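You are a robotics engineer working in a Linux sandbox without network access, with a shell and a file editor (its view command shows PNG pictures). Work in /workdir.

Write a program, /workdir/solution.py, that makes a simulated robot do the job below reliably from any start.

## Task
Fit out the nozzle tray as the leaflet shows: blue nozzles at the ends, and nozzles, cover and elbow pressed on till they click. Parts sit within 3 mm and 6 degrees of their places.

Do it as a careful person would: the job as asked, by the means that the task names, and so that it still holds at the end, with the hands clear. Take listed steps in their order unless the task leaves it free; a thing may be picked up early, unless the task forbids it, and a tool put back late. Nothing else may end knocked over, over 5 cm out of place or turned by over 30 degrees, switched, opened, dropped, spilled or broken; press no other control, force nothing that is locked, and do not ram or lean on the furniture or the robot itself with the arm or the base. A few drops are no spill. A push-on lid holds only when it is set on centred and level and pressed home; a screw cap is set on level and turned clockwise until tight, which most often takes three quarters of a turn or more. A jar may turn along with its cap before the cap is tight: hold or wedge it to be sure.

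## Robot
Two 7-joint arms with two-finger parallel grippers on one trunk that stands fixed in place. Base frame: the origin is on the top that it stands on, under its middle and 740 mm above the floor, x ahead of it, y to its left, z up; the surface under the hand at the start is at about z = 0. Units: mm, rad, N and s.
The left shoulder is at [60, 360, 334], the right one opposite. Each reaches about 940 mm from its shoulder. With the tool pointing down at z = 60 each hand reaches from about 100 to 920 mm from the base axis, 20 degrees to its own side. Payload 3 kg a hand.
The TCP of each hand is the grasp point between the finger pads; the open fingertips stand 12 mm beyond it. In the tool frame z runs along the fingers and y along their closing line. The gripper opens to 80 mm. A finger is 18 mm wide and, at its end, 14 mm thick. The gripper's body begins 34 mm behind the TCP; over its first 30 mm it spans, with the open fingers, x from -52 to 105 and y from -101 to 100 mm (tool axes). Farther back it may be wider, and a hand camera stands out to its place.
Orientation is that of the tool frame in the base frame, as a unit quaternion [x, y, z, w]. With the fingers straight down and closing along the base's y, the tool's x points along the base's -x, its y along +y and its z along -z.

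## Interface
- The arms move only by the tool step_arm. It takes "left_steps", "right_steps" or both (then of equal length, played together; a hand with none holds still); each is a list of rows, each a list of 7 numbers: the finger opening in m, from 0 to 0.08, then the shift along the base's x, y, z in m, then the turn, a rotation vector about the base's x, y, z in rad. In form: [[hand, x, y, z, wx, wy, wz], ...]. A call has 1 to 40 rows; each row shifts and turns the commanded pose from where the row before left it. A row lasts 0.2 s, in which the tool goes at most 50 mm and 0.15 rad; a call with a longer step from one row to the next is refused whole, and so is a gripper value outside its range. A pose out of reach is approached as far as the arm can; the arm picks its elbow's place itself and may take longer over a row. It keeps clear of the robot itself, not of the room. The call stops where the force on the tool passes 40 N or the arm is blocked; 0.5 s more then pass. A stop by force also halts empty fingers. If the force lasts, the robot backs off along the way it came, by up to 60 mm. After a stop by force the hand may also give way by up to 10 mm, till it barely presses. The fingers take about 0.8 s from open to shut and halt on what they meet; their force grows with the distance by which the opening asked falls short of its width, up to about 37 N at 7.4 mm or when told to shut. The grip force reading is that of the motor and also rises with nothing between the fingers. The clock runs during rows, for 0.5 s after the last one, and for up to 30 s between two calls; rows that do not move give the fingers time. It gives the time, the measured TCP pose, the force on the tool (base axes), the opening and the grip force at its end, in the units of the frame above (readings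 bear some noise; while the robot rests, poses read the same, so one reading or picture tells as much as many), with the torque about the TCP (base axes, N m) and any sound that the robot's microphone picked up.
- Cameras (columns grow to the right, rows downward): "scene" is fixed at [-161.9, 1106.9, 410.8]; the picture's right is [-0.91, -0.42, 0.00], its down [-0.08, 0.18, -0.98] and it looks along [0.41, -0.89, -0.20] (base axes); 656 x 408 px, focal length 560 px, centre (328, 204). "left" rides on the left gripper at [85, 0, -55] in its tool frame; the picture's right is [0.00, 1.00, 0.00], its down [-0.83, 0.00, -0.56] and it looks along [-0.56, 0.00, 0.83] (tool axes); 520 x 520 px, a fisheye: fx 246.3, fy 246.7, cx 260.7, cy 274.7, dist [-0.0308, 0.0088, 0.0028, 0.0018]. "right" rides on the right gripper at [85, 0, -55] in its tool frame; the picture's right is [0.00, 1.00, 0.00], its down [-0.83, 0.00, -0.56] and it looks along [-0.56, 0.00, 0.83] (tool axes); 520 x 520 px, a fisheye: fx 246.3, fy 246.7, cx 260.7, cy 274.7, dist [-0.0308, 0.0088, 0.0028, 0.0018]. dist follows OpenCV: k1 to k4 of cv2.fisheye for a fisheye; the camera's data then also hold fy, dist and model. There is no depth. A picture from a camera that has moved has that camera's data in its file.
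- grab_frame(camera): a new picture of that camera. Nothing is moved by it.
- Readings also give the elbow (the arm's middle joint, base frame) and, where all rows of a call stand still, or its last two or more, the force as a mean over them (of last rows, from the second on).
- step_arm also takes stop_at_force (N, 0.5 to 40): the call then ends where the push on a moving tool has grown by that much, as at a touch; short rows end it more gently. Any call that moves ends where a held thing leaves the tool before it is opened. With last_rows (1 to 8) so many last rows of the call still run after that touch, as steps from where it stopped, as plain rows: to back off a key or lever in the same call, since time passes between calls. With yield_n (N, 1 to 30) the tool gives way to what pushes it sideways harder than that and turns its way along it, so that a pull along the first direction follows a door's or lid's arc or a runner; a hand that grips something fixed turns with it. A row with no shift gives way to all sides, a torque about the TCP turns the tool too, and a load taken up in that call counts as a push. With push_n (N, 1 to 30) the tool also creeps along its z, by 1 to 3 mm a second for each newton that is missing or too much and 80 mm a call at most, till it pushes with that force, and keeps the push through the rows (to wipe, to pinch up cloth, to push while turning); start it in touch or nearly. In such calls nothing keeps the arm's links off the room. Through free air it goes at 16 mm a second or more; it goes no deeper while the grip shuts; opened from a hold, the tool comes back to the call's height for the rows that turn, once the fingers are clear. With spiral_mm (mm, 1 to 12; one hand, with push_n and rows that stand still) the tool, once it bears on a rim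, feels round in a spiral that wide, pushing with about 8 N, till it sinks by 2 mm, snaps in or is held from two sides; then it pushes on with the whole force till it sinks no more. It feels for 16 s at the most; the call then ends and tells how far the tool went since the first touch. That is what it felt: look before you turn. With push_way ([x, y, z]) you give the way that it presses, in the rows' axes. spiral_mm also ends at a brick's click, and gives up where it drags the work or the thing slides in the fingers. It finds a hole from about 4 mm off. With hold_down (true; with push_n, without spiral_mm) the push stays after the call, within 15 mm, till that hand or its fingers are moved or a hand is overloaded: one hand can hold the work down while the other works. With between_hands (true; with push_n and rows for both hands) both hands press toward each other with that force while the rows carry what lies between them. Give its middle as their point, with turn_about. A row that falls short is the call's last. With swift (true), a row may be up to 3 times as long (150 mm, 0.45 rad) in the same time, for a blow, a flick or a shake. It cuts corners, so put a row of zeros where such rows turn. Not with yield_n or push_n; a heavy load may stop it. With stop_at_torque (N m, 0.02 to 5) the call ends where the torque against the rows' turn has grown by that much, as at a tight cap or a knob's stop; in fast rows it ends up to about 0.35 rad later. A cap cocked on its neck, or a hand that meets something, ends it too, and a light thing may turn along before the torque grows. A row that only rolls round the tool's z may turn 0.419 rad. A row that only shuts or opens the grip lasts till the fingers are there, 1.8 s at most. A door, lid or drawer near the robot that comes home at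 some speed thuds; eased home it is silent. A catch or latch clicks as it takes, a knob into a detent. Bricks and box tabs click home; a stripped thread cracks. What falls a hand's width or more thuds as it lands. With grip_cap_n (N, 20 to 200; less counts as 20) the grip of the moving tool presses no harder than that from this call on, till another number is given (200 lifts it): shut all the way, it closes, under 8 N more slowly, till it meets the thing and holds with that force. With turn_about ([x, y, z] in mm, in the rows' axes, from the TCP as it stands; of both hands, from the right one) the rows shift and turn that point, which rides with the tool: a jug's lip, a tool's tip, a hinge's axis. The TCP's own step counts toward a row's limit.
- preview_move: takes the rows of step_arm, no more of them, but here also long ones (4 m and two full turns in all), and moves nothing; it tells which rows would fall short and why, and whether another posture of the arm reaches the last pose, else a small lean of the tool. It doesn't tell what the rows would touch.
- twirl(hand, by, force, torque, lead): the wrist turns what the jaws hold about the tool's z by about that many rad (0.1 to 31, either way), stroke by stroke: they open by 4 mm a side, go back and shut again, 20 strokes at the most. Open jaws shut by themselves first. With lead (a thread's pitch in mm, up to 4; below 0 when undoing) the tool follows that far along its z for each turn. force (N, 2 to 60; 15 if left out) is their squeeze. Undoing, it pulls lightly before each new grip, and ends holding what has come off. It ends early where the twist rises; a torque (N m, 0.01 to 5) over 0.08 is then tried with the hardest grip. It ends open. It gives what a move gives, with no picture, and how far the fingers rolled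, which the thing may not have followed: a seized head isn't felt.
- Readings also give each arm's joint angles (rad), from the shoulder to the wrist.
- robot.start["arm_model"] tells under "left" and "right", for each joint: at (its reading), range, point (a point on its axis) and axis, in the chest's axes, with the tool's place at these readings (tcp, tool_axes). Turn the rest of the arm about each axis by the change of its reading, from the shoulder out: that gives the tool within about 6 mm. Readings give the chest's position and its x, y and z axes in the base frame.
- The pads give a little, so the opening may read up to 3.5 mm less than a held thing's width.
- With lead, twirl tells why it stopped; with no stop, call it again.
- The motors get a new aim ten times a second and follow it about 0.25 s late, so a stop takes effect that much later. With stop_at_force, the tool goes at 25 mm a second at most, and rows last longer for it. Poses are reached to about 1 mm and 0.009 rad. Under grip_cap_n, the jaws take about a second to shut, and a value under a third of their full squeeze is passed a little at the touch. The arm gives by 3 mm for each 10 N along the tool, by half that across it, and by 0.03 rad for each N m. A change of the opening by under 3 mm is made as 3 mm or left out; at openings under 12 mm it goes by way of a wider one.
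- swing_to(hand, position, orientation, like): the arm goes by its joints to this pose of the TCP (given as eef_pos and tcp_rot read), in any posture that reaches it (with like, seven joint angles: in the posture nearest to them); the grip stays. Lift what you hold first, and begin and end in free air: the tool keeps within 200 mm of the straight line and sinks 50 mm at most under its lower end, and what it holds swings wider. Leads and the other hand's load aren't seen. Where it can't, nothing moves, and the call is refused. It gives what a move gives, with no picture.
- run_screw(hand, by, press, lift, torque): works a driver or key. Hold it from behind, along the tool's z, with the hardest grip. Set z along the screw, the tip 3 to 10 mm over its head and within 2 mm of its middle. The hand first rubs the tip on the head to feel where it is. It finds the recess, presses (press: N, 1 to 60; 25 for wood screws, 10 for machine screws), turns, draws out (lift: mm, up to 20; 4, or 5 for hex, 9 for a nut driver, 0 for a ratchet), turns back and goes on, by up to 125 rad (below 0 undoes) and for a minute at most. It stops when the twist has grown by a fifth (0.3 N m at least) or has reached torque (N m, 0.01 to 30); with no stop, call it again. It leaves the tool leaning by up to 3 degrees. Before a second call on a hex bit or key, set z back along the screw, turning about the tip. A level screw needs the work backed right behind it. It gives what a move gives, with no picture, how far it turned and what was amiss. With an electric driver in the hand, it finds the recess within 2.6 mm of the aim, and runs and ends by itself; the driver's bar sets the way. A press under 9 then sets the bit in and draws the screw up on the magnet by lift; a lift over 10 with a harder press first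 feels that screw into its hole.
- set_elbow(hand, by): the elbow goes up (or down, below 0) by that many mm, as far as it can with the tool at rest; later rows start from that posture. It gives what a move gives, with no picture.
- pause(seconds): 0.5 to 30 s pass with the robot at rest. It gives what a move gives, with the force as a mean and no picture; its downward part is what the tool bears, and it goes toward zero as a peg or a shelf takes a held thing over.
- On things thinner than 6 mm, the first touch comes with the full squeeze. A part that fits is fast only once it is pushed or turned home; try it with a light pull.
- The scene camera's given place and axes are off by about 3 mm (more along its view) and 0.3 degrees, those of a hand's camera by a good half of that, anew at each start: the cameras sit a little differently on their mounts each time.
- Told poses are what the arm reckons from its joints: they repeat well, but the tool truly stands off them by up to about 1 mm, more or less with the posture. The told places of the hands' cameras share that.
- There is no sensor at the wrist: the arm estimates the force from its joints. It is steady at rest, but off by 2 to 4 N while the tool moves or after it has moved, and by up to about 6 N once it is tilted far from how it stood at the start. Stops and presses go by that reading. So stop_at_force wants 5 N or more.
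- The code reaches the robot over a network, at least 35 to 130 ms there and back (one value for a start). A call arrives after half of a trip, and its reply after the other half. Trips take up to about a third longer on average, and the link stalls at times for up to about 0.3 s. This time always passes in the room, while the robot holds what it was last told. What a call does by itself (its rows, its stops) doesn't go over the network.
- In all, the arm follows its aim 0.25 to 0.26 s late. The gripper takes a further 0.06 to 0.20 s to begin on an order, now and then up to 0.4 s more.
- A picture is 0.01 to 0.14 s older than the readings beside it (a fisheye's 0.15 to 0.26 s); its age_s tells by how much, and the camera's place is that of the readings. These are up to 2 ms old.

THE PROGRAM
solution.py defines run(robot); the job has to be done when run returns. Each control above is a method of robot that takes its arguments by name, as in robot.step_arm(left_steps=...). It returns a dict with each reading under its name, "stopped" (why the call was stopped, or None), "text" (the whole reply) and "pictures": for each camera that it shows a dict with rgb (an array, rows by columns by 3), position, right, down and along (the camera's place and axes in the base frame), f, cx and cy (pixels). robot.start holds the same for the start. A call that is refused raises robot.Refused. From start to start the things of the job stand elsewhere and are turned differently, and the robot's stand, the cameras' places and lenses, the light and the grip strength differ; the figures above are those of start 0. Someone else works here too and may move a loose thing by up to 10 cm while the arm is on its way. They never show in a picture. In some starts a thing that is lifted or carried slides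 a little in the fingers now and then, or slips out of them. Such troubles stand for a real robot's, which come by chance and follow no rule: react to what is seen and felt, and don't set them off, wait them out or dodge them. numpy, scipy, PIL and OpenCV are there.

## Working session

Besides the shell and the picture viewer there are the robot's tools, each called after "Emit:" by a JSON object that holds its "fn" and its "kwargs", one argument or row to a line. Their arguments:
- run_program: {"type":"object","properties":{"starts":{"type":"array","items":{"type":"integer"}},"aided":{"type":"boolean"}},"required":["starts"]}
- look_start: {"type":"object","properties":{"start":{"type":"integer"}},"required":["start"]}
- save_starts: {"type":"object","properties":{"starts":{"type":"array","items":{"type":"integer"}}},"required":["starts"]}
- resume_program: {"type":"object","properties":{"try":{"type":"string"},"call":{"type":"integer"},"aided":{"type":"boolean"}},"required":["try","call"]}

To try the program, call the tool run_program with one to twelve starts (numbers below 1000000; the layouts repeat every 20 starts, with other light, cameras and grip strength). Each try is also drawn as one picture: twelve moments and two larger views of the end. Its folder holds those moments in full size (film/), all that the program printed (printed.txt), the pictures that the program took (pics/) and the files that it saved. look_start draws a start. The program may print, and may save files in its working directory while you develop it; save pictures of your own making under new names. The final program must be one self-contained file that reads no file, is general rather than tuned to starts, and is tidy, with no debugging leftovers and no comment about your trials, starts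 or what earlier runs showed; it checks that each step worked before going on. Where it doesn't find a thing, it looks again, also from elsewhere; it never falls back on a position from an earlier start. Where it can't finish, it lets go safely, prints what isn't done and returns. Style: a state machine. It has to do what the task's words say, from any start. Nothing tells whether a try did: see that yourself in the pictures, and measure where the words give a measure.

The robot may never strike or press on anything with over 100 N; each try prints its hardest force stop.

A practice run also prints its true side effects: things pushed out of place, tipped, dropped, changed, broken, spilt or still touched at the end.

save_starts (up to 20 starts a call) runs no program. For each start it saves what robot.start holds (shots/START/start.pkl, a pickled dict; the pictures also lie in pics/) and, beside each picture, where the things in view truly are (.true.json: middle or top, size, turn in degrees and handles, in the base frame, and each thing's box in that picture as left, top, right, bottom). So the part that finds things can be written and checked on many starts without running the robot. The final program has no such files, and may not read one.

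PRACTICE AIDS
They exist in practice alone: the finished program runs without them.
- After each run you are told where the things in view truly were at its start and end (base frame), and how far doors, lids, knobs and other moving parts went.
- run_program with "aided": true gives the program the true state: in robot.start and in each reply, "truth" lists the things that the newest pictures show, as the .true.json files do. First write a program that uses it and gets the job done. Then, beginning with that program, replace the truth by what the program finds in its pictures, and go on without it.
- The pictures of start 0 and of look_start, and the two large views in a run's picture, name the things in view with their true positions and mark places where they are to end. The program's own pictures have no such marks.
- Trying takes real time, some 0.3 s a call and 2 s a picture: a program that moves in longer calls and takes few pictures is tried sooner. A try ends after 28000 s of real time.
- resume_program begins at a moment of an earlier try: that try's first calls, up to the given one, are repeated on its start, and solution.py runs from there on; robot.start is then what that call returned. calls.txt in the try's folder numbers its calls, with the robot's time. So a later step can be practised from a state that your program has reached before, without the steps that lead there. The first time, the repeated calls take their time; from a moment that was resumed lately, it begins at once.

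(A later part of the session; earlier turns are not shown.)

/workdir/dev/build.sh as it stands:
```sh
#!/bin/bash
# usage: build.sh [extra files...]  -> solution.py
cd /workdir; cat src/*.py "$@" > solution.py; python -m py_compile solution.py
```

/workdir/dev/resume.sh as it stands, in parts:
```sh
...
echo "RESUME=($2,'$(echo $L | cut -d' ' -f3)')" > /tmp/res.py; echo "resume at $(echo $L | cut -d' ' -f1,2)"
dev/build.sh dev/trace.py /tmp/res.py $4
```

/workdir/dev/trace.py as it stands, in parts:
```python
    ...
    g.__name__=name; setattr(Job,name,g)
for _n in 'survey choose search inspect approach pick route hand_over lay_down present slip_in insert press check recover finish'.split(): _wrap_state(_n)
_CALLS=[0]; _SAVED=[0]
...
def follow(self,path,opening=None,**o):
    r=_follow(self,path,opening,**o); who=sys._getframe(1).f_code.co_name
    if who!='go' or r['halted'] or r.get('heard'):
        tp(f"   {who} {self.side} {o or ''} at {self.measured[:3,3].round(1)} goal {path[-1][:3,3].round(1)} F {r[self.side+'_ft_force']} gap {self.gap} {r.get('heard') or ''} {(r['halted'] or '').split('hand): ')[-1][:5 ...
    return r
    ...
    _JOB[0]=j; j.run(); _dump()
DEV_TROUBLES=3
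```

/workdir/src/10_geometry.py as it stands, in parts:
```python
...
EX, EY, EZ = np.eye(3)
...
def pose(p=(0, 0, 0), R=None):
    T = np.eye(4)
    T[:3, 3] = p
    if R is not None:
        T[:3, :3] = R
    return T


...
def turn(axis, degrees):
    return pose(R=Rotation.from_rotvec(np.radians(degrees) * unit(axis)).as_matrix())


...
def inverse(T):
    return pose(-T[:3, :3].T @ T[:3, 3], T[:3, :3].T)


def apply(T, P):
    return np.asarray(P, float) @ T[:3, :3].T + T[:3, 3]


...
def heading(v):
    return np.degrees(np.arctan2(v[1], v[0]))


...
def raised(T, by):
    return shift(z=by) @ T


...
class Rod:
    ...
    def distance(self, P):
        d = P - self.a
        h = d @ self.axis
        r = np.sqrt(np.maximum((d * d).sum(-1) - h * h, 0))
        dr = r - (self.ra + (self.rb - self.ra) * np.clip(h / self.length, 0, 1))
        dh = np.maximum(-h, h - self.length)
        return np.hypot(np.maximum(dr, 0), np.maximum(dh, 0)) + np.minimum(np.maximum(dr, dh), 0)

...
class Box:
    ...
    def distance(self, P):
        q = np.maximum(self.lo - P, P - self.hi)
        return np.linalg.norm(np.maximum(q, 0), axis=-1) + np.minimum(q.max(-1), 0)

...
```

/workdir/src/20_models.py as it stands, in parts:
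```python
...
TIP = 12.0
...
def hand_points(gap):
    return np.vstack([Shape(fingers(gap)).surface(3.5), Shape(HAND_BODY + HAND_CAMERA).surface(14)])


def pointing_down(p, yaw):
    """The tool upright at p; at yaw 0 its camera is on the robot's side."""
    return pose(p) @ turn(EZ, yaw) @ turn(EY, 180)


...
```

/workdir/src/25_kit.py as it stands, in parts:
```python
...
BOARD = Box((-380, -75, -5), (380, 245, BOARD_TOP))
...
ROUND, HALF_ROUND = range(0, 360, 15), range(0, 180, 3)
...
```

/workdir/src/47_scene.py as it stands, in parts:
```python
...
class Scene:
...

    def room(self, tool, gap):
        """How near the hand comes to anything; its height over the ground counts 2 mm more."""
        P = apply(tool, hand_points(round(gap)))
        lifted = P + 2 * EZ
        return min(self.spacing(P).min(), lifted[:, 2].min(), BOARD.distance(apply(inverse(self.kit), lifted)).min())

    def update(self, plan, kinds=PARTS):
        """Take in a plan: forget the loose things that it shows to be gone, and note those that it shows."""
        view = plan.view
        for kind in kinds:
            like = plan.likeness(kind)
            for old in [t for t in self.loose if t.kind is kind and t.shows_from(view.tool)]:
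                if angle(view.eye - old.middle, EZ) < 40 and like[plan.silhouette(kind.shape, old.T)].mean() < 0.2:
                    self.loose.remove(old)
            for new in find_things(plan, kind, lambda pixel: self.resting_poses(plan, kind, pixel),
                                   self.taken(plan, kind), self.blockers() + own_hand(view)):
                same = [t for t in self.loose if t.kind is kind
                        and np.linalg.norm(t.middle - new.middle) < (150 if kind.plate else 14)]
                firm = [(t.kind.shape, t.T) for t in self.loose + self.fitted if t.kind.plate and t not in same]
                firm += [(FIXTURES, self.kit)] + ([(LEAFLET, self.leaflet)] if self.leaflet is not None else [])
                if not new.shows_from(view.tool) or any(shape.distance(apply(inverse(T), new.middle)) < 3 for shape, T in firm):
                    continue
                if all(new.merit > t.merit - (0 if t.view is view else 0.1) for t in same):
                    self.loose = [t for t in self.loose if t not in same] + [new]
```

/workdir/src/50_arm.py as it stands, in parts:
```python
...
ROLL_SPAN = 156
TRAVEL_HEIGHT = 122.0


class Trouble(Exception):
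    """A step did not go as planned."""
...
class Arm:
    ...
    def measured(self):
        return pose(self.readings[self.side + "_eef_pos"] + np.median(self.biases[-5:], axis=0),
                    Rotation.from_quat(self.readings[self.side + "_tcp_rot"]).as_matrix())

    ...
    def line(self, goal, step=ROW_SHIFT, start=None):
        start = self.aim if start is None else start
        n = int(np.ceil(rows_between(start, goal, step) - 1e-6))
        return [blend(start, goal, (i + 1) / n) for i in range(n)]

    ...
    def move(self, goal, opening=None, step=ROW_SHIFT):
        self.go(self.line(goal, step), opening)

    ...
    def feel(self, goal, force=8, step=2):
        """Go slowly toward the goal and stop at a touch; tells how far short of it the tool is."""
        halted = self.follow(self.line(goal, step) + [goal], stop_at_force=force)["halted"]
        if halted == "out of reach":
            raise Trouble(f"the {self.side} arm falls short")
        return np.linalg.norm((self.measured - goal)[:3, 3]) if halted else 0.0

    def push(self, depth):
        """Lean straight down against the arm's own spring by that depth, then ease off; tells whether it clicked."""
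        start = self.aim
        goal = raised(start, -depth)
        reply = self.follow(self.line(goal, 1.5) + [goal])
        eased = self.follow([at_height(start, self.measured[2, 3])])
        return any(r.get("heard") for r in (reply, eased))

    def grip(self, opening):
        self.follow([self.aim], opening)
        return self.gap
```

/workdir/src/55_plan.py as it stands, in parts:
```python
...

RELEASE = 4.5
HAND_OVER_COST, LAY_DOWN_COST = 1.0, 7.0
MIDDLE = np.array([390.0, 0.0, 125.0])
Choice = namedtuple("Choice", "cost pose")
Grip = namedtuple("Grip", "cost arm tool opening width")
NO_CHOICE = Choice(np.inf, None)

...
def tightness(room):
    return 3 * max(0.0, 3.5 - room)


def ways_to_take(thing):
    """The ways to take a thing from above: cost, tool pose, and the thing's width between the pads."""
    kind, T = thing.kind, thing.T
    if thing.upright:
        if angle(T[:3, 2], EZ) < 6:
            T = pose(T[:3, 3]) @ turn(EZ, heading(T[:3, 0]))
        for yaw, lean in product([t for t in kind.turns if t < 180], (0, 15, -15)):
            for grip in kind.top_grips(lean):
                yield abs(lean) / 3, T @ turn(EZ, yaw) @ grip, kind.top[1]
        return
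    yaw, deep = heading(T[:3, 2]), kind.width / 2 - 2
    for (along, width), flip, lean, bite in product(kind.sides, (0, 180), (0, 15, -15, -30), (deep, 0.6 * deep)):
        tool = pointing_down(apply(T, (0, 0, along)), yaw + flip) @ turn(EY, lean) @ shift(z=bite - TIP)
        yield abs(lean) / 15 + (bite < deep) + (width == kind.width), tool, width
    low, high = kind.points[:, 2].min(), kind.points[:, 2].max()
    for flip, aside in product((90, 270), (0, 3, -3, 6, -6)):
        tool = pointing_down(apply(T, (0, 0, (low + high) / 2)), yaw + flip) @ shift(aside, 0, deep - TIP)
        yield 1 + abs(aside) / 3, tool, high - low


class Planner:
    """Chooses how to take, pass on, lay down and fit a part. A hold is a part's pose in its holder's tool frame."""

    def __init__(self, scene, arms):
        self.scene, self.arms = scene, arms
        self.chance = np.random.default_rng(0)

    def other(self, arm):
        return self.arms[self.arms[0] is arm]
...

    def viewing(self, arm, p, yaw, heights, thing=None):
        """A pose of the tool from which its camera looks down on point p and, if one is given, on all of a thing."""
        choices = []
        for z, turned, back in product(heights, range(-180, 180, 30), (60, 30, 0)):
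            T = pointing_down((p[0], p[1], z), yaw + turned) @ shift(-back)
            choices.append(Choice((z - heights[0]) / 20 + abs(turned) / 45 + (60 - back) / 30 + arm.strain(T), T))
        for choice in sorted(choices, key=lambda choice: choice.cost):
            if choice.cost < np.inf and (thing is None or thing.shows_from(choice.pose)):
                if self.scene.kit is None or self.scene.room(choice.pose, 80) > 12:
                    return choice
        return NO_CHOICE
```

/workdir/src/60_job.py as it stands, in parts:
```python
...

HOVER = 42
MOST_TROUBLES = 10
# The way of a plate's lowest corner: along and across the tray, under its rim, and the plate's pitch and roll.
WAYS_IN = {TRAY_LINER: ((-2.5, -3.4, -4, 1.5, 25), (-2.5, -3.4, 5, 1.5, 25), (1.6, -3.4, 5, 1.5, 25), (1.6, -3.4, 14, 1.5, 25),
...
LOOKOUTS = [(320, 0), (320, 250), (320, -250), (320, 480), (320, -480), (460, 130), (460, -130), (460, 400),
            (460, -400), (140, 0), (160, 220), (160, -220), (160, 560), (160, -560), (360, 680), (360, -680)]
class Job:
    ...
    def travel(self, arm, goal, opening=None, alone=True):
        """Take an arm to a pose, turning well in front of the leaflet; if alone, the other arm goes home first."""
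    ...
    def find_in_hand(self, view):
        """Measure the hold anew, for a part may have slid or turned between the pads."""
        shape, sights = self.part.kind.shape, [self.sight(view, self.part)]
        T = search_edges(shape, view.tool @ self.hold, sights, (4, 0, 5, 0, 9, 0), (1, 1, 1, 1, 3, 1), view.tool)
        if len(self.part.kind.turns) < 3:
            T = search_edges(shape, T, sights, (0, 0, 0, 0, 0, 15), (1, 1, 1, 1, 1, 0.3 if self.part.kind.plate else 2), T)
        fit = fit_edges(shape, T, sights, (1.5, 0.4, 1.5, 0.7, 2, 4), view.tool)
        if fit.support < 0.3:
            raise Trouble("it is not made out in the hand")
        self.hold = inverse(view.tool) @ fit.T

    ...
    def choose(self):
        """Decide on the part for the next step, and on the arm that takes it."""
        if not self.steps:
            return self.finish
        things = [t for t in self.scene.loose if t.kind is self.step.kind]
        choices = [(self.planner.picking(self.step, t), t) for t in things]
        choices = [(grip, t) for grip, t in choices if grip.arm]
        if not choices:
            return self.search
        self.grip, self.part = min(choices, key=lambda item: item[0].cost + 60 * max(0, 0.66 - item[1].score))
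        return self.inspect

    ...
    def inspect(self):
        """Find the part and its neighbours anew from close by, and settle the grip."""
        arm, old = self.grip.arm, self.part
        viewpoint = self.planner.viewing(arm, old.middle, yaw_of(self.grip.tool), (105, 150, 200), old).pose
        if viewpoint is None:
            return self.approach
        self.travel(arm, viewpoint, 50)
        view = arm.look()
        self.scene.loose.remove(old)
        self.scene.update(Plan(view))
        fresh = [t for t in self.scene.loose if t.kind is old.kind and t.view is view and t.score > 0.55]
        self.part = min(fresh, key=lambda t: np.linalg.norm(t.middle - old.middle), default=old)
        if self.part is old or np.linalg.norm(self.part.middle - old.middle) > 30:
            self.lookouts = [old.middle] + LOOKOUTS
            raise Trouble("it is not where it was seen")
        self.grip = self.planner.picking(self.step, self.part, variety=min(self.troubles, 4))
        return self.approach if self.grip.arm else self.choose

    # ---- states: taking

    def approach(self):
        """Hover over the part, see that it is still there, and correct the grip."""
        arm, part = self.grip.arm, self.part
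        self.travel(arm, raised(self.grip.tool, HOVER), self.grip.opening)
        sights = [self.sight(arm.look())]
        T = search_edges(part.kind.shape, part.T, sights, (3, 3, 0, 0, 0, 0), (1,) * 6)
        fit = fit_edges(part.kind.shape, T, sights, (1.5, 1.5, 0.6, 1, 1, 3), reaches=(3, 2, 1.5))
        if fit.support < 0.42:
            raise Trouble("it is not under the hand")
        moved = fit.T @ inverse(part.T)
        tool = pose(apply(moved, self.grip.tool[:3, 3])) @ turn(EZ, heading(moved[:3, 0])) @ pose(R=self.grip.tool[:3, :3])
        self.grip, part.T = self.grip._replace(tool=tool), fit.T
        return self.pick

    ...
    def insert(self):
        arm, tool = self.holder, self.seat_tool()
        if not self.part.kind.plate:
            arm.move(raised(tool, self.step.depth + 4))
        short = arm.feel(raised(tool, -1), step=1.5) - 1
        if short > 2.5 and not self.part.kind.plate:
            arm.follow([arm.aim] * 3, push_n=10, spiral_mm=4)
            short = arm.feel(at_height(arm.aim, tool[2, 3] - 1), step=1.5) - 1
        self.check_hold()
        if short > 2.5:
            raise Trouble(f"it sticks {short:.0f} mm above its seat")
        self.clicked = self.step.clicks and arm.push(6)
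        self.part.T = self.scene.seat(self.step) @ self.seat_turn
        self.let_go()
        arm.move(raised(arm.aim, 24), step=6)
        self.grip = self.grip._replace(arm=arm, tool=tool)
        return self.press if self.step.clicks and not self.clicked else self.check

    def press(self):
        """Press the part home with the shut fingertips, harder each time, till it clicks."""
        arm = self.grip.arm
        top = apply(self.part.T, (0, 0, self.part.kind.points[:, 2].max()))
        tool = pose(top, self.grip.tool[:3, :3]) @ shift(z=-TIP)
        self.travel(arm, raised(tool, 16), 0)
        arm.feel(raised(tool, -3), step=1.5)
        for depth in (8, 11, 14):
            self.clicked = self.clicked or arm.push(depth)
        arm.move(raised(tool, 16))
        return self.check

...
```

View /workdir/v/a.png

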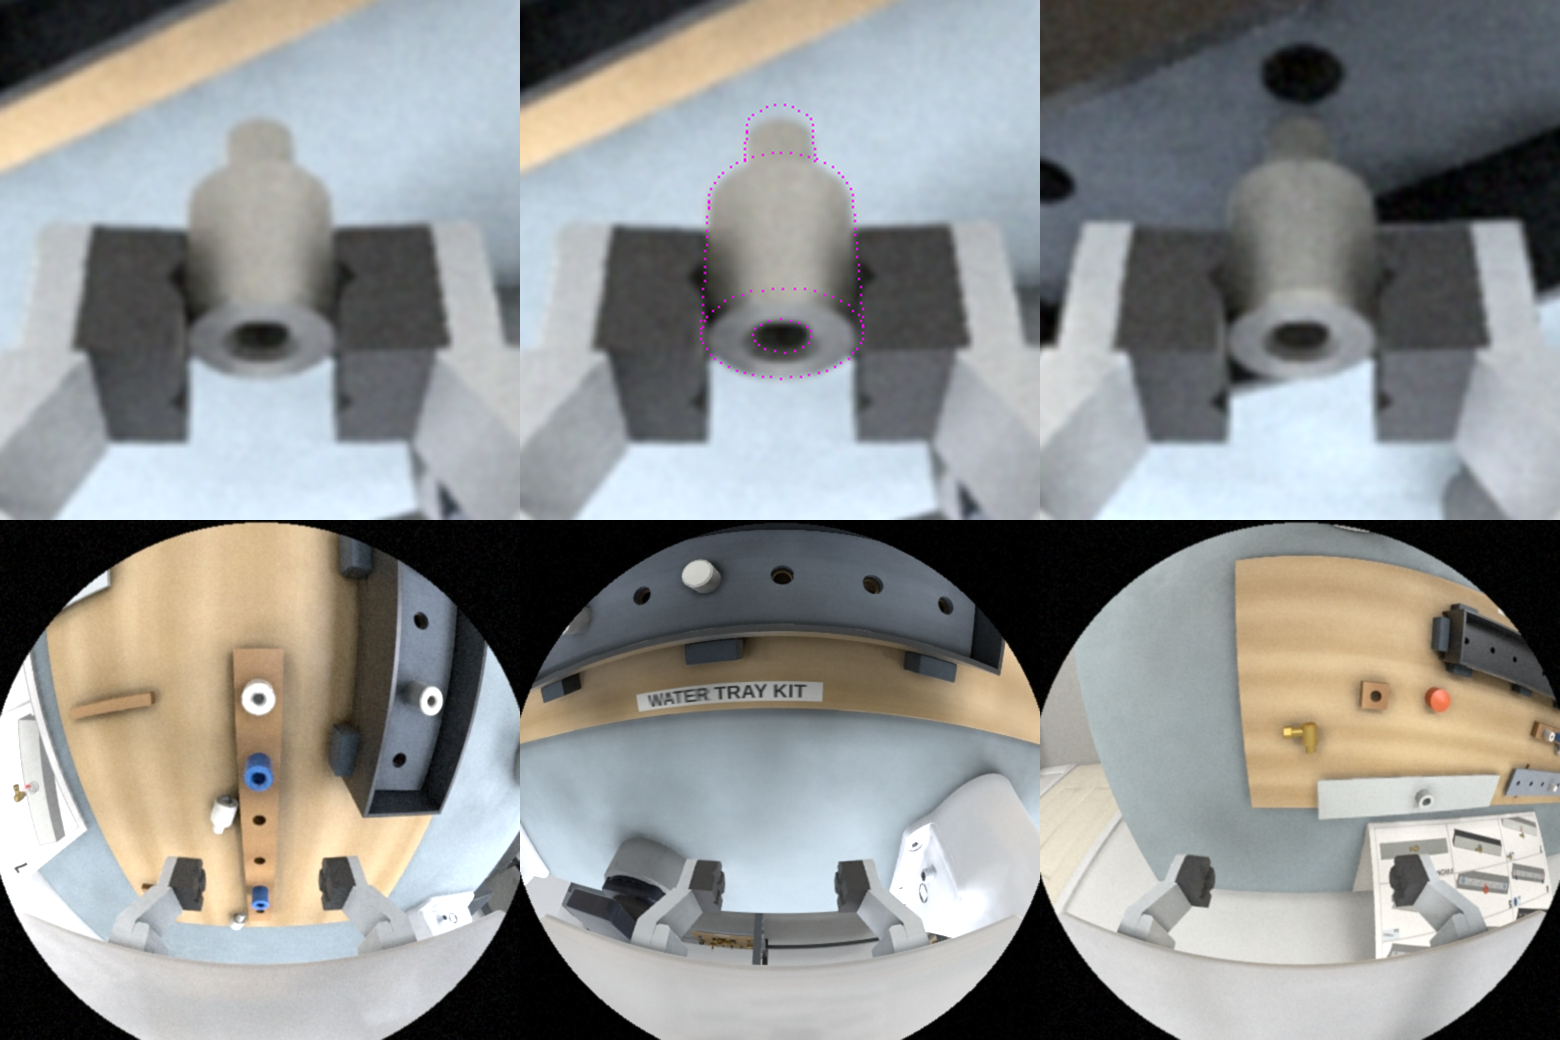

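```bash
cd /workdir; python - <<'E'
s=open('src/47_scene.py').read()
s=s.replace("new.middle)) < 3 for","new.middle)) < 1 for")
s=s.replace('''    def room(self, tool, gap):
        """How near the hand comes to anything; its height over the ground counts 2 mm more."""
        P = apply(tool, hand_points(round(gap)))
        lifted = P + 2 * EZ
        return min(self.spacing(P).min(), lifted[:, 2].min(), BOARD.distance(apply(inverse(self.kit), lifted)).min())
''','''    def over_ground(self, P):
        return np.minimum(P[..., 2], BOARD.distance(apply(inverse(self.kit), P)))

    def room(self, tool, gap):
        """How near the hand comes to anything; its height over the ground counts 2 mm more."""
        P = apply(tool, hand_points(round(gap)))
        return min(self.spacing(P).min(), self.over_ground(P + 2 * EZ).min())
''')
open('src/47_scene.py','w').write(s)

s=open('src/50_arm.py').read()
a=s.index("    def push(self"); b=s.index("    def grip(self")
s=s[:a]+'''    def push(self, force, lowest):
        """Press down by steps till a click, that force, or that lowest height; ease off and tell if it clicked."""
        clicked, pressing = False, 0.0
        for _ in range(12):
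            reply = self.follow(self.line(raised(self.aim, -2), 1))
            clicked, pressing = "heard" in reply, reply[self.side + "_ft_force"][2]
            if clicked or reply["halted"] or pressing > force or self.measured[2, 3] < lowest:
                break
        return "heard" in self.follow([raised(self.aim, GIVE * max(0, pressing - 2))]) or clicked

'''+s[b:]
s=s.replace("TRAVEL_HEIGHT = 122.0\n","TRAVEL_HEIGHT = 122.0\nGIVE = 0.3\n")
open('src/50_arm.py','w').write(s)

s=open('src/55_plan.py').read()
s=s.replace('''    def viewing(self''','''    def dragging(self, thing):
        """How the shut fingertips, set on a lying part's back, draw it into the open: arm, tool pose and way."""
        body = thing.kind.shape.solids[0]
        back = apply(thing.T, (body.a + body.b) / 2) + body.ra * EZ
        P, ground = apply(thing.T, thing.kind.points), back[2] - 2 * body.ra
        ways = []
        for yaw in ROUND:
            way = turn(EZ, yaw)[:3, 0]
            moved = P + np.array([5, 10, 18, 30])[:, None, None] * way
            spacing = self.scene.spacing(moved, thing).min(1)
            if abs(self.scene.ground(back + 45 * way) - ground) < 2:
                ways.append(Choice(4 * max(0, -spacing.min()) - np.minimum(spacing, 18).mean(), way))
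        drags = []
        for cost, way in sorted(ways, key=lambda choice: choice.cost)[:3]:
            for arm, turned in product(self.arms, range(0, 360, 90)):
                tool = pointing_down(back + TIP * EZ - (3 if turned % 180 else 0) * way, heading(way) + turned)
                strain = arm.strain(tool) + arm.strain(pose(DRAG * way) @ tool)
                if strain < np.inf:
                    room = min(self.scene.room(pose(s * way + 4 * EZ) @ tool, 0) for s in (0, DRAG / 2, DRAG))
                    drags.append(Drag(cost + strain + tightness(room) + 2 * (turned % 180 == 0), arm, tool, way))
        return min(drags, key=lambda drag: drag.cost, default=None)

    def viewing(self''')
s=s.replace('RELEASE = 4.5\n','RELEASE, DRAG = 4.5, 28.0\n').replace('NO_CHOICE = ','Drag = namedtuple("Drag", "cost arm tool way")\nNO_CHOICE = ',1)
a=s.index("    low, high = kind.points"); b=s.index("class Planner")
s=s[:a]+"\n\n"+s[b:]
open('src/55_plan.py','w').write(s)

s=open('src/60_job.py').read()
s=s.replace('''        self.grip, self.part = min(choices, key=lambda item: item[0].cost + 60 * max(0, 0.66 - item[1].score))
''','''        self.grip, self.part = min(choices, key=lambda item: (item[1].score < SURE, item[0].cost))
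''').replace("t.score > 0.55]","t.score > SURE - 0.04]").replace("HOVER = 42\n","HOVER = 42\nSURE = 0.64\n")
s=s.replace('''            self.lookouts = [old.middle] + LOOKOUTS
            raise Trouble("it is not where it was seen")
''','''            if old.score < SURE:
                self.scene.loose = [t for t in self.scene.loose if t.score >= SURE or t.view is not view]
                return self.choose
            self.lookouts = [old.middle] + LOOKOUTS
            raise Trouble("it is not where it was seen")
''')
s=s.replace('''        return self.approach if self.grip.arm else self.choose
''','''        if not self.grip.arm:
            return self.choose
        hemmed_in = self.scene.room(self.grip.tool, self.grip.opening) < 2 or self.grip.cost > LAY_DOWN_COST + 4
        return self.free if hemmed_in and not self.part.upright else self.approach
''')
s=s.replace('''    def approach(self):''','''    def free(self):
        """Draw a part that lies too close to something else into the open, under the shut fingertips."""
        drag = self.planner.dragging(self.part)
        if drag is None:
            return self.approach
        arm = drag.arm
        self.travel(arm, raised(drag.tool, 12), 0)
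        if arm.feel(raised(drag.tool, -4), step=1.5):
            arm.move(raised(arm.aim, -1))
            arm.move(pose(DRAG * drag.way) @ arm.aim, step=3)
        arm.move(raised(arm.aim, 20), step=5)
        self.part.T = pose(0.7 * DRAG * drag.way) @ self.part.T
        self.troubles += 1
        return self.choose

    def approach(self):''')
s=s.replace("arm.push(6)","arm.push(24, tool[2, 3] - 3)")
s=s.replace('''        for depth in (8, 11, 14):
            self.clicked = self.clicked or arm.push(depth)
''','''        self.clicked = arm.push(48, tool[2, 3] - 3)
''').replace("fingertips, harder each time, till it clicks","fingertips")
s=s.replace("(4, 0, 5, 0, 9, 0), (1, 1, 1, 1, 3, 1), view.tool)","(0, 0, 1, 0, 0, 0), (1, 1, 1, 1, 3, 1), view.tool)").replace("(1.5, 0.4, 1.5, 0.7, 2, 4), view.tool)","(1.5, 0.4, 1.5, 0.7, 2, 4) if self.part.kind.plate else (0.1, 0.4, 0.3, 0.5, 0.2, 4), view.tool)")
open('src/60_job.py','w').write(s)
s=open('dev/trace.py').read().replace("inspect approach","inspect free approach").replace("DEV_TROUBLES=3","DEV_TROUBLES=5"); open('dev/trace.py','w').write(s)
E
dev/build.sh dev/trace.py; cat > dev/tr.sh <<'E'
#!/bin/bash
# usage: tr.sh RUN [from-pattern]  short trace
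grep -v "view \|== route\|   grip \|   hold" /workdir/runs/$1*/trace.txt | sed 's/{.stop_at_force.: [0-9]*}//; s/the force on the tool changed by as much as was as/TOUCH/; s/  */ /g; s/\[ /[/g' | cut -c1-190
E
chmod +x dev/tr.sh
```

```text
(no output)
```

Emit:
{"fn": "run_program", "kwargs": {
  "starts": [23],
  "aided": true
}}

```text
start 23: the program ran to its end; ended at 200 s after 93 calls; force stops 0; side effects: none; picture: runs/021_start23/film.png
truly, at the start (base frame, mm): tray liner middle [440.0, 80.0, 30.0], turned -90.0 degrees; splash cone middle [330.0, -259.0, 23.0], turned -105.0 degrees; white drip nozzle middle [367.0, 232.0, 20.0], turned -21.0 degrees; white drip nozzle middle [340.0, 112.0, 28.0], turned -90.0 degrees; blue drip nozzle middle [340.0, 156.0, 28.0], turned -90.0 degrees; white drip nozzle middle [367.0, 69.0, 20.0], turned 160.0 degrees; white drip nozzle middle [340.0, -20.0, 28.0], turned -90.0 degrees; blue drip nozzle middle [340.0, 24.0, 28.0], turned -90.0 degrees; tray cover middle [468.0, -248.0, 25.0], turned -87.0 degrees; feed elbow middle [390.0, -420.0, 20.0], turned -85.0 degrees; tray leaflet middle [623.0, -105.0, 133.0], turned -89.0 degrees; tray kit board middle [335.0, -110.0, 16.0], turned -90.0 degrees
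truly, at the end (base frame, mm): tray liner middle [249.0, -93.0, 43.0], turned 90.0 degrees; splash cone middle [330.0, -259.0, 23.0], turned -105.0 degrees; white drip nozzle middle [367.0, 232.0, 20.0], turned -21.0 degrees; white drip nozzle middle [250.0, -13.0, 43.0], turned -52.0 degrees; blue drip nozzle middle [340.0, 156.0, 28.0], turned -90.0 degrees; white drip nozzle middle [367.0, 69.0, 20.0], turned 160.0 degrees; white drip nozzle middle [420.0, 45.0, 20.0], turned -180.0 degrees; blue drip nozzle middle [340.0, 24.0, 28.0], turned -90.0 degrees; tray cover middle [468.0, -248.0, 25.0], turned -87.0 degrees; feed elbow middle [390.0, -420.0, 20.0], turned -85.0 degrees
white nozzle: it sticks 4 mm above its seat
white nozzle: it is not made out in the hand
white nozzle: the liner is not made out
white nozzle: the liner is not made out
white nozzle: the liner is not made out
Not done: white nozzle, white nozzle, white nozzle, blue nozzle, blue nozzle, cone, cover, elbow
```

```bash
cd /workdir && ls && ls src dev && wc -l src/* && cat dev/build.sh dev/tr.sh dev/resume.sh
```

```text
__pycache__
dev
lay.py
pics
runs
shots
solution.py
src
start0
v
dev:
base.py
build.sh
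cls.py
col.py
collect.py
dims.py
dims2.py
lib.py
resume.sh
sheet.py
show.py
t1.py
t10.py
t11.py
t2.py
t3.py
t4.py
t5.py
t6.py
t7.py
t8.py
t9.py
tfind.py
tkit.py
top.py
tplan.py
tr.sh
trace.py
views.py
vis.py

src:
10_geometry.py
20_models.py
25_kit.py
30_camera.py
40_fit.py
45_find.py
47_scene.py
50_arm.py
55_plan.py
60_job.py
  204 src/10_geometry.py
   43 src/20_models.py
   85 src/25_kit.py
   51 src/30_camera.py
  132 src/40_fit.py
  190 src/45_find.py
  108 src/47_scene.py
  163 src/50_arm.py
  159 src/55_plan.py
  381 src/60_job.py
 1516 total
#!/bin/bash
# usage: build.sh [extra files...]  -> solution.py
cd /workdir; cat src/*.py "$@" > solution.py; python -m py_compile solution.py
#!/bin/bash
# usage: tr.sh RUN [from-pattern]  short trace
grep -v "view \|== route\|   grip \|   hold" /workdir/runs/$1*/trace.txt | sed 's/{.stop_at_force.: [0-9]*}//; s/the force on the tool changed by as much as was as/TOUCH/; s/  */ /g; s/\[ /[/g' | cut -c1-190
#!/bin/bash
# usage: resume.sh RUN CALL [STATE] [extra.py]
cd /workdir; L=$(grep "^$2 $3" runs/$1*/snaps.txt | head -1); set -- "$1" "$2" "$3" "$4"
echo "RESUME=($2,'$(echo $L | cut -d' ' -f3)')" > /tmp/res.py; echo "resume at $(echo $L | cut -d' ' -f1,2)"
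dev/build.sh dev/trace.py /tmp/res.py $4
```

```bash
cd /workdir && cat src/10_geometry.py src/20_models.py src/25_kit.py
```

```text
from collections import namedtuple
from functools import lru_cache
from itertools import product

import cv2
import numpy as np
from scipy.spatial.transform import Rotation

# ---------------------------------------------------------------- frames (mm, rad; poses are 4 x 4 matrices)

EX, EY, EZ = np.eye(3)


def unit(v):
    v = np.asarray(v, float)
    return v / (np.linalg.norm(v, axis=-1, keepdims=True) + 1e-12)


def pose(p=(0, 0, 0), R=None):
    T = np.eye(4)
    T[:3, 3] = p
    if R is not None:
        T[:3, :3] = R
    return T


def shift(x=0.0, y=0.0, z=0.0):
    return pose((x, y, z))


def turn(axis, degrees):
    return pose(R=Rotation.from_rotvec(np.radians(degrees) * unit(axis)).as_matrix())


def twist(x):
    """The pose for a shift x[:3] and a rotation vector x[3:]."""
    return pose(x[:3], cv2.Rodrigues(np.array(x[3:], float))[0])


def inverse(T):
    return pose(-T[:3, :3].T @ T[:3, 3], T[:3, :3].T)


def apply(T, P):
    return np.asarray(P, float) @ T[:3, :3].T + T[:3, 3]


def rotation_between(A, B):
    """The rotation vector, in the outer axes, that takes pose A to pose B."""
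    return Rotation.from_matrix(B[:3, :3] @ A[:3, :3].T).as_rotvec()


def angle(a, b):
    return np.degrees(np.arccos(np.clip(unit(a) @ unit(b), -1, 1)))


def heading(v):
    return np.degrees(np.arctan2(v[1], v[0]))


def blend(A, B, s):
    R = Rotation.from_rotvec(s * rotation_between(A, B)).as_matrix() @ A[:3, :3]
    return pose(A[:3, 3] + s * (B[:3, 3] - A[:3, 3]), R)


def raised(T, by):
    return shift(z=by) @ T


def at_height(T, z):
    return raised(T, z - T[2, 3])


def wrap(degrees):
    return (degrees + 180) % 360 - 180


def across(axis):
    """Two unit vectors square to the axis and to each other."""
    u = unit(np.cross(axis, EX if abs(axis[0]) < 0.8 else EY))
    return u, np.cross(axis, u)


# ---------------------------------------------------------------- solids

class Line:
    """A straight edge."""

    def __init__(self, a, b):
        self.a, self.b = np.array(a, float), np.array(b, float)

    def edges(self, eye, step):
        n = max(2, int(np.linalg.norm(self.b - self.a) / step))
        s = (np.arange(n)[:, None] + 0.5) / n
        return self.a + s * (self.b - self.a), np.tile(unit(self.b - self.a), (n, 1))


class Ring:
    """A round edge, such as the rim of a hole."""

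    def __init__(self, centre, radius, axis=EZ):
        self.centre, self.radius, self.axis = np.array(centre, float), radius, unit(axis)

    def edges(self, eye, step):
        n = max(16, int(2 * np.pi * self.radius / step))
        a = np.arange(n)[:, None] * 2 * np.pi / n
        u, v = across(self.axis)
        return self.centre + self.radius * (np.cos(a) * u + np.sin(a) * v), np.cos(a) * v - np.sin(a) * u


class Rod:
    """A cylinder, or a cone's frustum, between two points."""

    def __init__(self, a, b, ra, rb=None):
        self.a, self.b = np.array(a, float), np.array(b, float)
        self.ra, self.rb = ra, ra if rb is None else rb
        self.length, self.axis = np.linalg.norm(self.b - self.a), unit(self.b - self.a)

    def distance(self, P):
        d = P - self.a
        h = d @ self.axis
        r = np.sqrt(np.maximum((d * d).sum(-1) - h * h, 0))
        dr = r - (self.ra + (self.rb - self.ra) * np.clip(h / self.length, 0, 1))
        dh = np.maximum(-h, h - self.length)
        return np.hypot(np.maximum(dr, 0), np.maximum(dh, 0)) + np.minimum(np.maximum(dr, dh), 0)

    def edges(self, eye, step):
        found = [Ring(self.a, self.ra, self.axis), Ring(self.b, self.rb, self.axis)]
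        d = eye - self.a
        h = d @ self.axis
        out = d - h * self.axis
        c = (self.ra + (self.rb - self.ra) * h / self.length) / (np.linalg.norm(out) + 1e-9)
        if abs(c) < 0.95:
            for side in (1, -1):
                n = c * unit(out) + side * np.sqrt(1 - c * c) * np.cross(self.axis, unit(out))
                found.append(Line(self.a + self.ra * n, self.b + self.rb * n))
        return gather_edges(found, eye, step)

    def corners(self):
        return gather_edges([Ring(self.a, self.ra, self.axis), Ring(self.b, self.rb, self.axis)], None, 100)[0]

    def surface(self, step):
        levels = np.linspace(0, 1, int(np.ceil(self.length / step)) + 1)
        rings = [Ring(self.a + s * (self.b - self.a), self.ra + s * (self.rb - self.ra), self.axis) for s in levels]
        return np.vstack([gather_edges(rings, None, step)[0], self.a, self.b])


class Box:
    """A block, square to the axes, between two corners."""

    def __init__(self, a, b):
        self.lo, self.hi = np.minimum(a, b).astype(float), np.maximum(a, b).astype(float)

    def distance(self, P):
        q = np.maximum(self.lo - P, P - self.hi)
        return np.linalg.norm(np.maximum(q, 0), axis=-1) + np.minimum(q.max(-1), 0)

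    def corners(self):
        return self.surface(1e6)

    def surface(self, step):
        ticks = [np.linspace(lo, hi, int(np.ceil((hi - lo) / step)) + 1) for lo, hi in zip(self.lo, self.hi)]
        P = np.stack(np.meshgrid(*ticks), -1).reshape(-1, 3)
        return P[self.distance(P) > -1e-6]


def gather_edges(items, eye, step):
    parts = [item.edges(eye, step) for item in items]
    return np.vstack([p for p, _ in parts]), np.vstack([t for _, t in parts])


def rectangle(length, width, z, middle=(0, 0)):
    corners = [(middle[0] + sx * length / 2, middle[1] + sy * width / 2, z)
               for sx, sy in ((1, 1), (-1, 1), (-1, -1), (1, -1))]
    return [Line(corners[i - 1], corners[i]) for i in range(4)]


class Shape:
    """A thing's solids and the further edges (marks) by which it is seen, in its own frame."""

    def __init__(self, solids, marks=(), step=1.5):
        self.solids, self.step = solids, step
        self.drawn = [s for s in solids if isinstance(s, Rod)] + list(marks)
        self.corners = [s.corners() for s in solids]

    def distance(self, P):
        return np.min([s.distance(P) for s in self.solids], axis=0)

    def surface(self, step):
        return np.vstack([s.surface(step) for s in self.solids])

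    def hides(self, P, eye, margin):
        """Which points cannot be seen from the eye because of this shape."""
        if not self.solids:
            return np.zeros(len(P), bool)
        way = np.r_[0.6, 1.2, np.arange(2.0, 20), np.arange(20.0, 90, 2)]
        rays = P[:, None] + way[:, None] * unit(eye - P)[:, None]
        return self.distance(rays).min(1) < margin

    def outline(self, eye):
        """Points and tangents of the edges that show from the eye."""
        P, tangent = gather_edges(self.drawn, eye, self.step)
        seen = ~self.hides(P, eye, -0.12)
        return P[seen], tangent[seen]

# ---------------------------------------------------------------- the gripper, in its tool frame

TIP = 12.0


def fingers(gap):
    solids = []
    for side in (1, -1):
        for half_width, inner, outer, z0, z1 in ((9, 0, 14.5, -5.5, TIP), (9.5, 8, 18, -10, -5.5),
                                                 (10, 11, 21.5, -15, -10), (10.5, 13, 26.5, -34, -15)):
            solids.append(Box((-half_width, side * (gap / 2 + inner), z0), (half_width, side * (gap / 2 + outer), z1)))
    return solids


HAND_BODY = [Box((-21, -101, -50), (21, 101, -34)), Box((-27, -102, -65), (27, 102, -50)),
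             Box((-32, -102, -102), (32, 102, -65)), Box((-52, -23, -82), (-20, 23, -39)),
             Rod((0, 0, -100), (0, 0, -215), 47), Box((-36, 0, -150), (36, 90, -108))]
HAND_CAMERA = [Box((70, -18, -82), (107, 18, -42)), Box((30, -8, -95), (80, 8, -60))]


def hand_shape(gap):
    return Shape(fingers(gap) + HAND_BODY + HAND_CAMERA)


@lru_cache(None)
def hand_points(gap):
    return np.vstack([Shape(fingers(gap)).surface(3.5), Shape(HAND_BODY + HAND_CAMERA).surface(14)])


def pointing_down(p, yaw):
    """The tool upright at p; at yaw 0 its camera is on the robot's side."""
    return pose(p) @ turn(EZ, yaw) @ turn(EY, 180)


def pad_marks(gap):
    """The edges of the two black finger pads, as the hand's own camera sees them."""
    marks = []
    for side in (1, -1):
        for a, b in (((8.75, 9.35, -2.5), (8.75, 9.16, 9)), ((5, 8.3, -5.5), (-6, 8.3, -5.5)),
                     ((8.75, 3.5, 12.44), (8.75, 7.5, 12.44)), ((-8.75, 3, -5.5), (-8.75, 7, -5.5))):
            marks.append(Line(*[(x, side * (gap / 2 + y), z) for x, y, z in (a, b)]))
    return Shape([], marks, step=0.7)

# ---------------------------------------------------------------- the kit
# The kit's frame lies on the table under the tray's middle; x runs along the tray to the robot's right.

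HOLES = (-124, -80, -36, 36, 80, 124)
BOARD_TOP, TRAY_FLOOR, LINER_TOP, RIM, COVER_TOP, BOSS_TOP = 12, 30, 34, 58, 62, 77

TRAY = Shape([Box((-150, -31, BOARD_TOP), (150, 31, TRAY_FLOOR))]
             + [Box((-150, s * 28, TRAY_FLOOR), (150, s * 31, RIM)) for s in (1, -1)]
             + [Box((s * 147, -31, TRAY_FLOOR), (s * 150, 31, RIM)) for s in (1, -1)],
             rectangle(300, 62, RIM) + rectangle(294, 56, RIM), step=4)
TRAY_HOLES = [Ring((x, 0, TRAY_FLOOR), 4.1) for x in HOLES]
BOARD = Box((-380, -75, -5), (380, 245, BOARD_TOP))
RACK, STAND = Box((-335, 77, 0), (-65, 103, 25)), Box((215, 70, 0), (245, 100, 25))
RAILS = [Box((x - 4, 155, 0), (x + 4, 225, 20)) for x in (-290, -90)]
CLAMPS = ([Box((x - 15, s * 31, 0), (x + 15, s * 44, 32)) for x in (-125, 0, 125) for s in (1, -1)]
          + [Box((s * 150, -20, 0), (s * 163, 20, 32)) for s in (1, -1)])
SOCKETS = [(-310 + 44 * i, 90) for i in range(6)] + [(230, 85)] + [(x, 0) for x in HOLES]
FIXTURES = Shape(TRAY.solids + [RACK, STAND] + RAILS + CLAMPS)
KIT = Shape(FIXTURES.solids + [BOARD],
            rectangle(300, 62, RIM) + [Ring((x, y, 25), 4.5) for x, y in SOCKETS[:6]]
            + rectangle(760, 320, BOARD_TOP, (0, 85)), step=6)

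LEAFLET_WIDTH, LEAFLET_HEIGHT, LEAFLET_LEAN = 420, 297, 27
LEAFLET = Shape([Box((-LEAFLET_WIDTH / 2, 0, 0), (LEAFLET_WIDTH / 2, 120, LEAFLET_HEIGHT))])

# Each part has its origin on its axis, in the face by which it bears on its seat or, for the plates, in the top face.
NOZZLE = Shape([Rod((0, 0, 0), (0, 0, 18), 8), Rod((0, 0, -12), (0, 0, 0), 4)], [Ring((0, 0, 18), 2.9)], step=1)
CONE = Shape([Rod((0, 0, 0), (0, 0, 16), 14), Rod((0, 0, 16), (0, 0, 22), 14, 0.5)], [Ring((0, 0, 0), 7.3)])
ELBOW = Shape([Rod((0, 0, 0), (0, 0, 24), 9), Rod((0, 0, -12), (0, 0, 0), 6), Rod((0, 0, 16), (20, 0, 16), 5.4),
               Rod((20, 0, 16), (29, 0, 16), 6.7)], step=1)
LINER = Shape([Box((-146, -27, -4), (146, 27, 0)), Rod((0, 0, 0), (0, 0, 16), 6.8)],
              rectangle(292, 54, 0) + [Ring((x, 0, 0), 5) for x in HOLES], step=3)
COVER = Shape([Box((-150, -31, -4), (150, 31, 0)), Box((-146, -27.5, -10), (146, 27.5, -4)),
               Rod((0, 0, 0), (0, 0, 15), 12)], rectangle(300, 62, 0) + [Ring((0, 0, 15), 6.3)], step=3)


class Kind:
    """A sort of thing.

    paint: the materials it looks like.
    rests: the ways it can rest on level ground, each a pose with the turns about the vertical worth trying.
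    turns: the turns about its own axis that leave it the same.
    top, sides: where on its axis it is gripped from its top and from its side, each with its width there.
    """

    def __init__(self, name, shape, paint, width, rests, turns, top=None, sides=()):
        self.name, self.shape, self.paint, self.width, self.rests = name, shape, paint, width, rests
        self.turns, self.top, self.sides = turns, top, sides
        self.plate = width > 50
        self.least_area = 5000 if self.plate else 0.3 * width ** 2
        self.points = shape.surface(5 if self.plate else 2.5)

    def top_grips(self, lean=0):
        """The tool's poses, in the thing's frame, in which it is held for fitting."""
        return [pointing_down((0, 0, self.top[0]), yaw + 90 * self.plate) @ turn(EY, lean) for yaw in (0, 180)]


def lying(height, middle, roll=0):
    return shift(z=height) @ turn(EY, 90) @ turn(EZ, 90 + roll) @ shift(*np.negative(middle))


ROUND, HALF_ROUND = range(0, 360, 15), range(0, 180, 3)
WHITE_NOZZLE, BLUE_NOZZLE = (
    Kind(name, NOZZLE, paint, 16, [(lying(8, (0, 0, 6)), ROUND), (shift(), [0])], ROUND, (20, 16), [(-12, 8), (-3, 16)])
    for name, paint in (("white nozzle", {"white": 1, "cover": 0.7}), ("blue nozzle", {"blue": 1})))
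SPLASH_CONE = Kind("cone", CONE, {"red": 1}, 28, [(shift(), [0]), (lying(14, (0, 0, 9)), ROUND)], ROUND,
                   (20.5, 28), [(0, 28), (4, 28), (8, 28), (12, 28)])
FEED_ELBOW = Kind("elbow", ELBOW, {"brass": 1}, 18,
                  [(lying(9, (5, 0, 11), 5), ROUND), (lying(9, (5, 0, 11), 175), ROUND), (shift(), ROUND)], [0],
                  (22, 18), [(-11.5, 12), (-2, 18)])
TRAY_LINER = Kind("liner", LINER, {"liner": 1}, 54, [(shift(z=12), HALF_ROUND), (shift(z=4), HALF_ROUND)], [0, 180],
                  (16, 13.6))
TRAY_COVER = Kind("cover", COVER, {"cover": 1, "white": 0.5}, 62, [(shift(z=10), HALF_ROUND)], [0, 180], (16, 24))
EMPTY_TRAY = Kind("tray", Shape(TRAY.solids, TRAY.drawn + TRAY_HOLES, 4), {}, 62, [], [0, 180])
PARTS = (TRAY_LINER, TRAY_COVER, SPLASH_CONE, FEED_ELBOW, BLUE_NOZZLE, WHITE_NOZZLE)

# The leaflet's steps: the part, what it goes on, its seat there, how deep it goes in, and whether it clicks.
Step = namedtuple("Step", "kind base seat depth clicks")
STEPS = ([Step(TRAY_LINER, EMPTY_TRAY, shift(z=LINER_TOP), RIM - TRAY_FLOOR, False)]
         + [Step(WHITE_NOZZLE, TRAY_LINER, shift(x), 12, True) for x in HOLES[1:-1]]
         + [Step(BLUE_NOZZLE, TRAY_LINER, shift(x), 12, True) for x in (HOLES[0], HOLES[-1])]
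         + [Step(SPLASH_CONE, TRAY_LINER, shift(), 16, False),
            Step(TRAY_COVER, EMPTY_TRAY, shift(z=COVER_TOP), 6, True),
            Step(FEED_ELBOW, TRAY_COVER, shift(z=BOSS_TOP - COVER_TOP), 12, True)])
```

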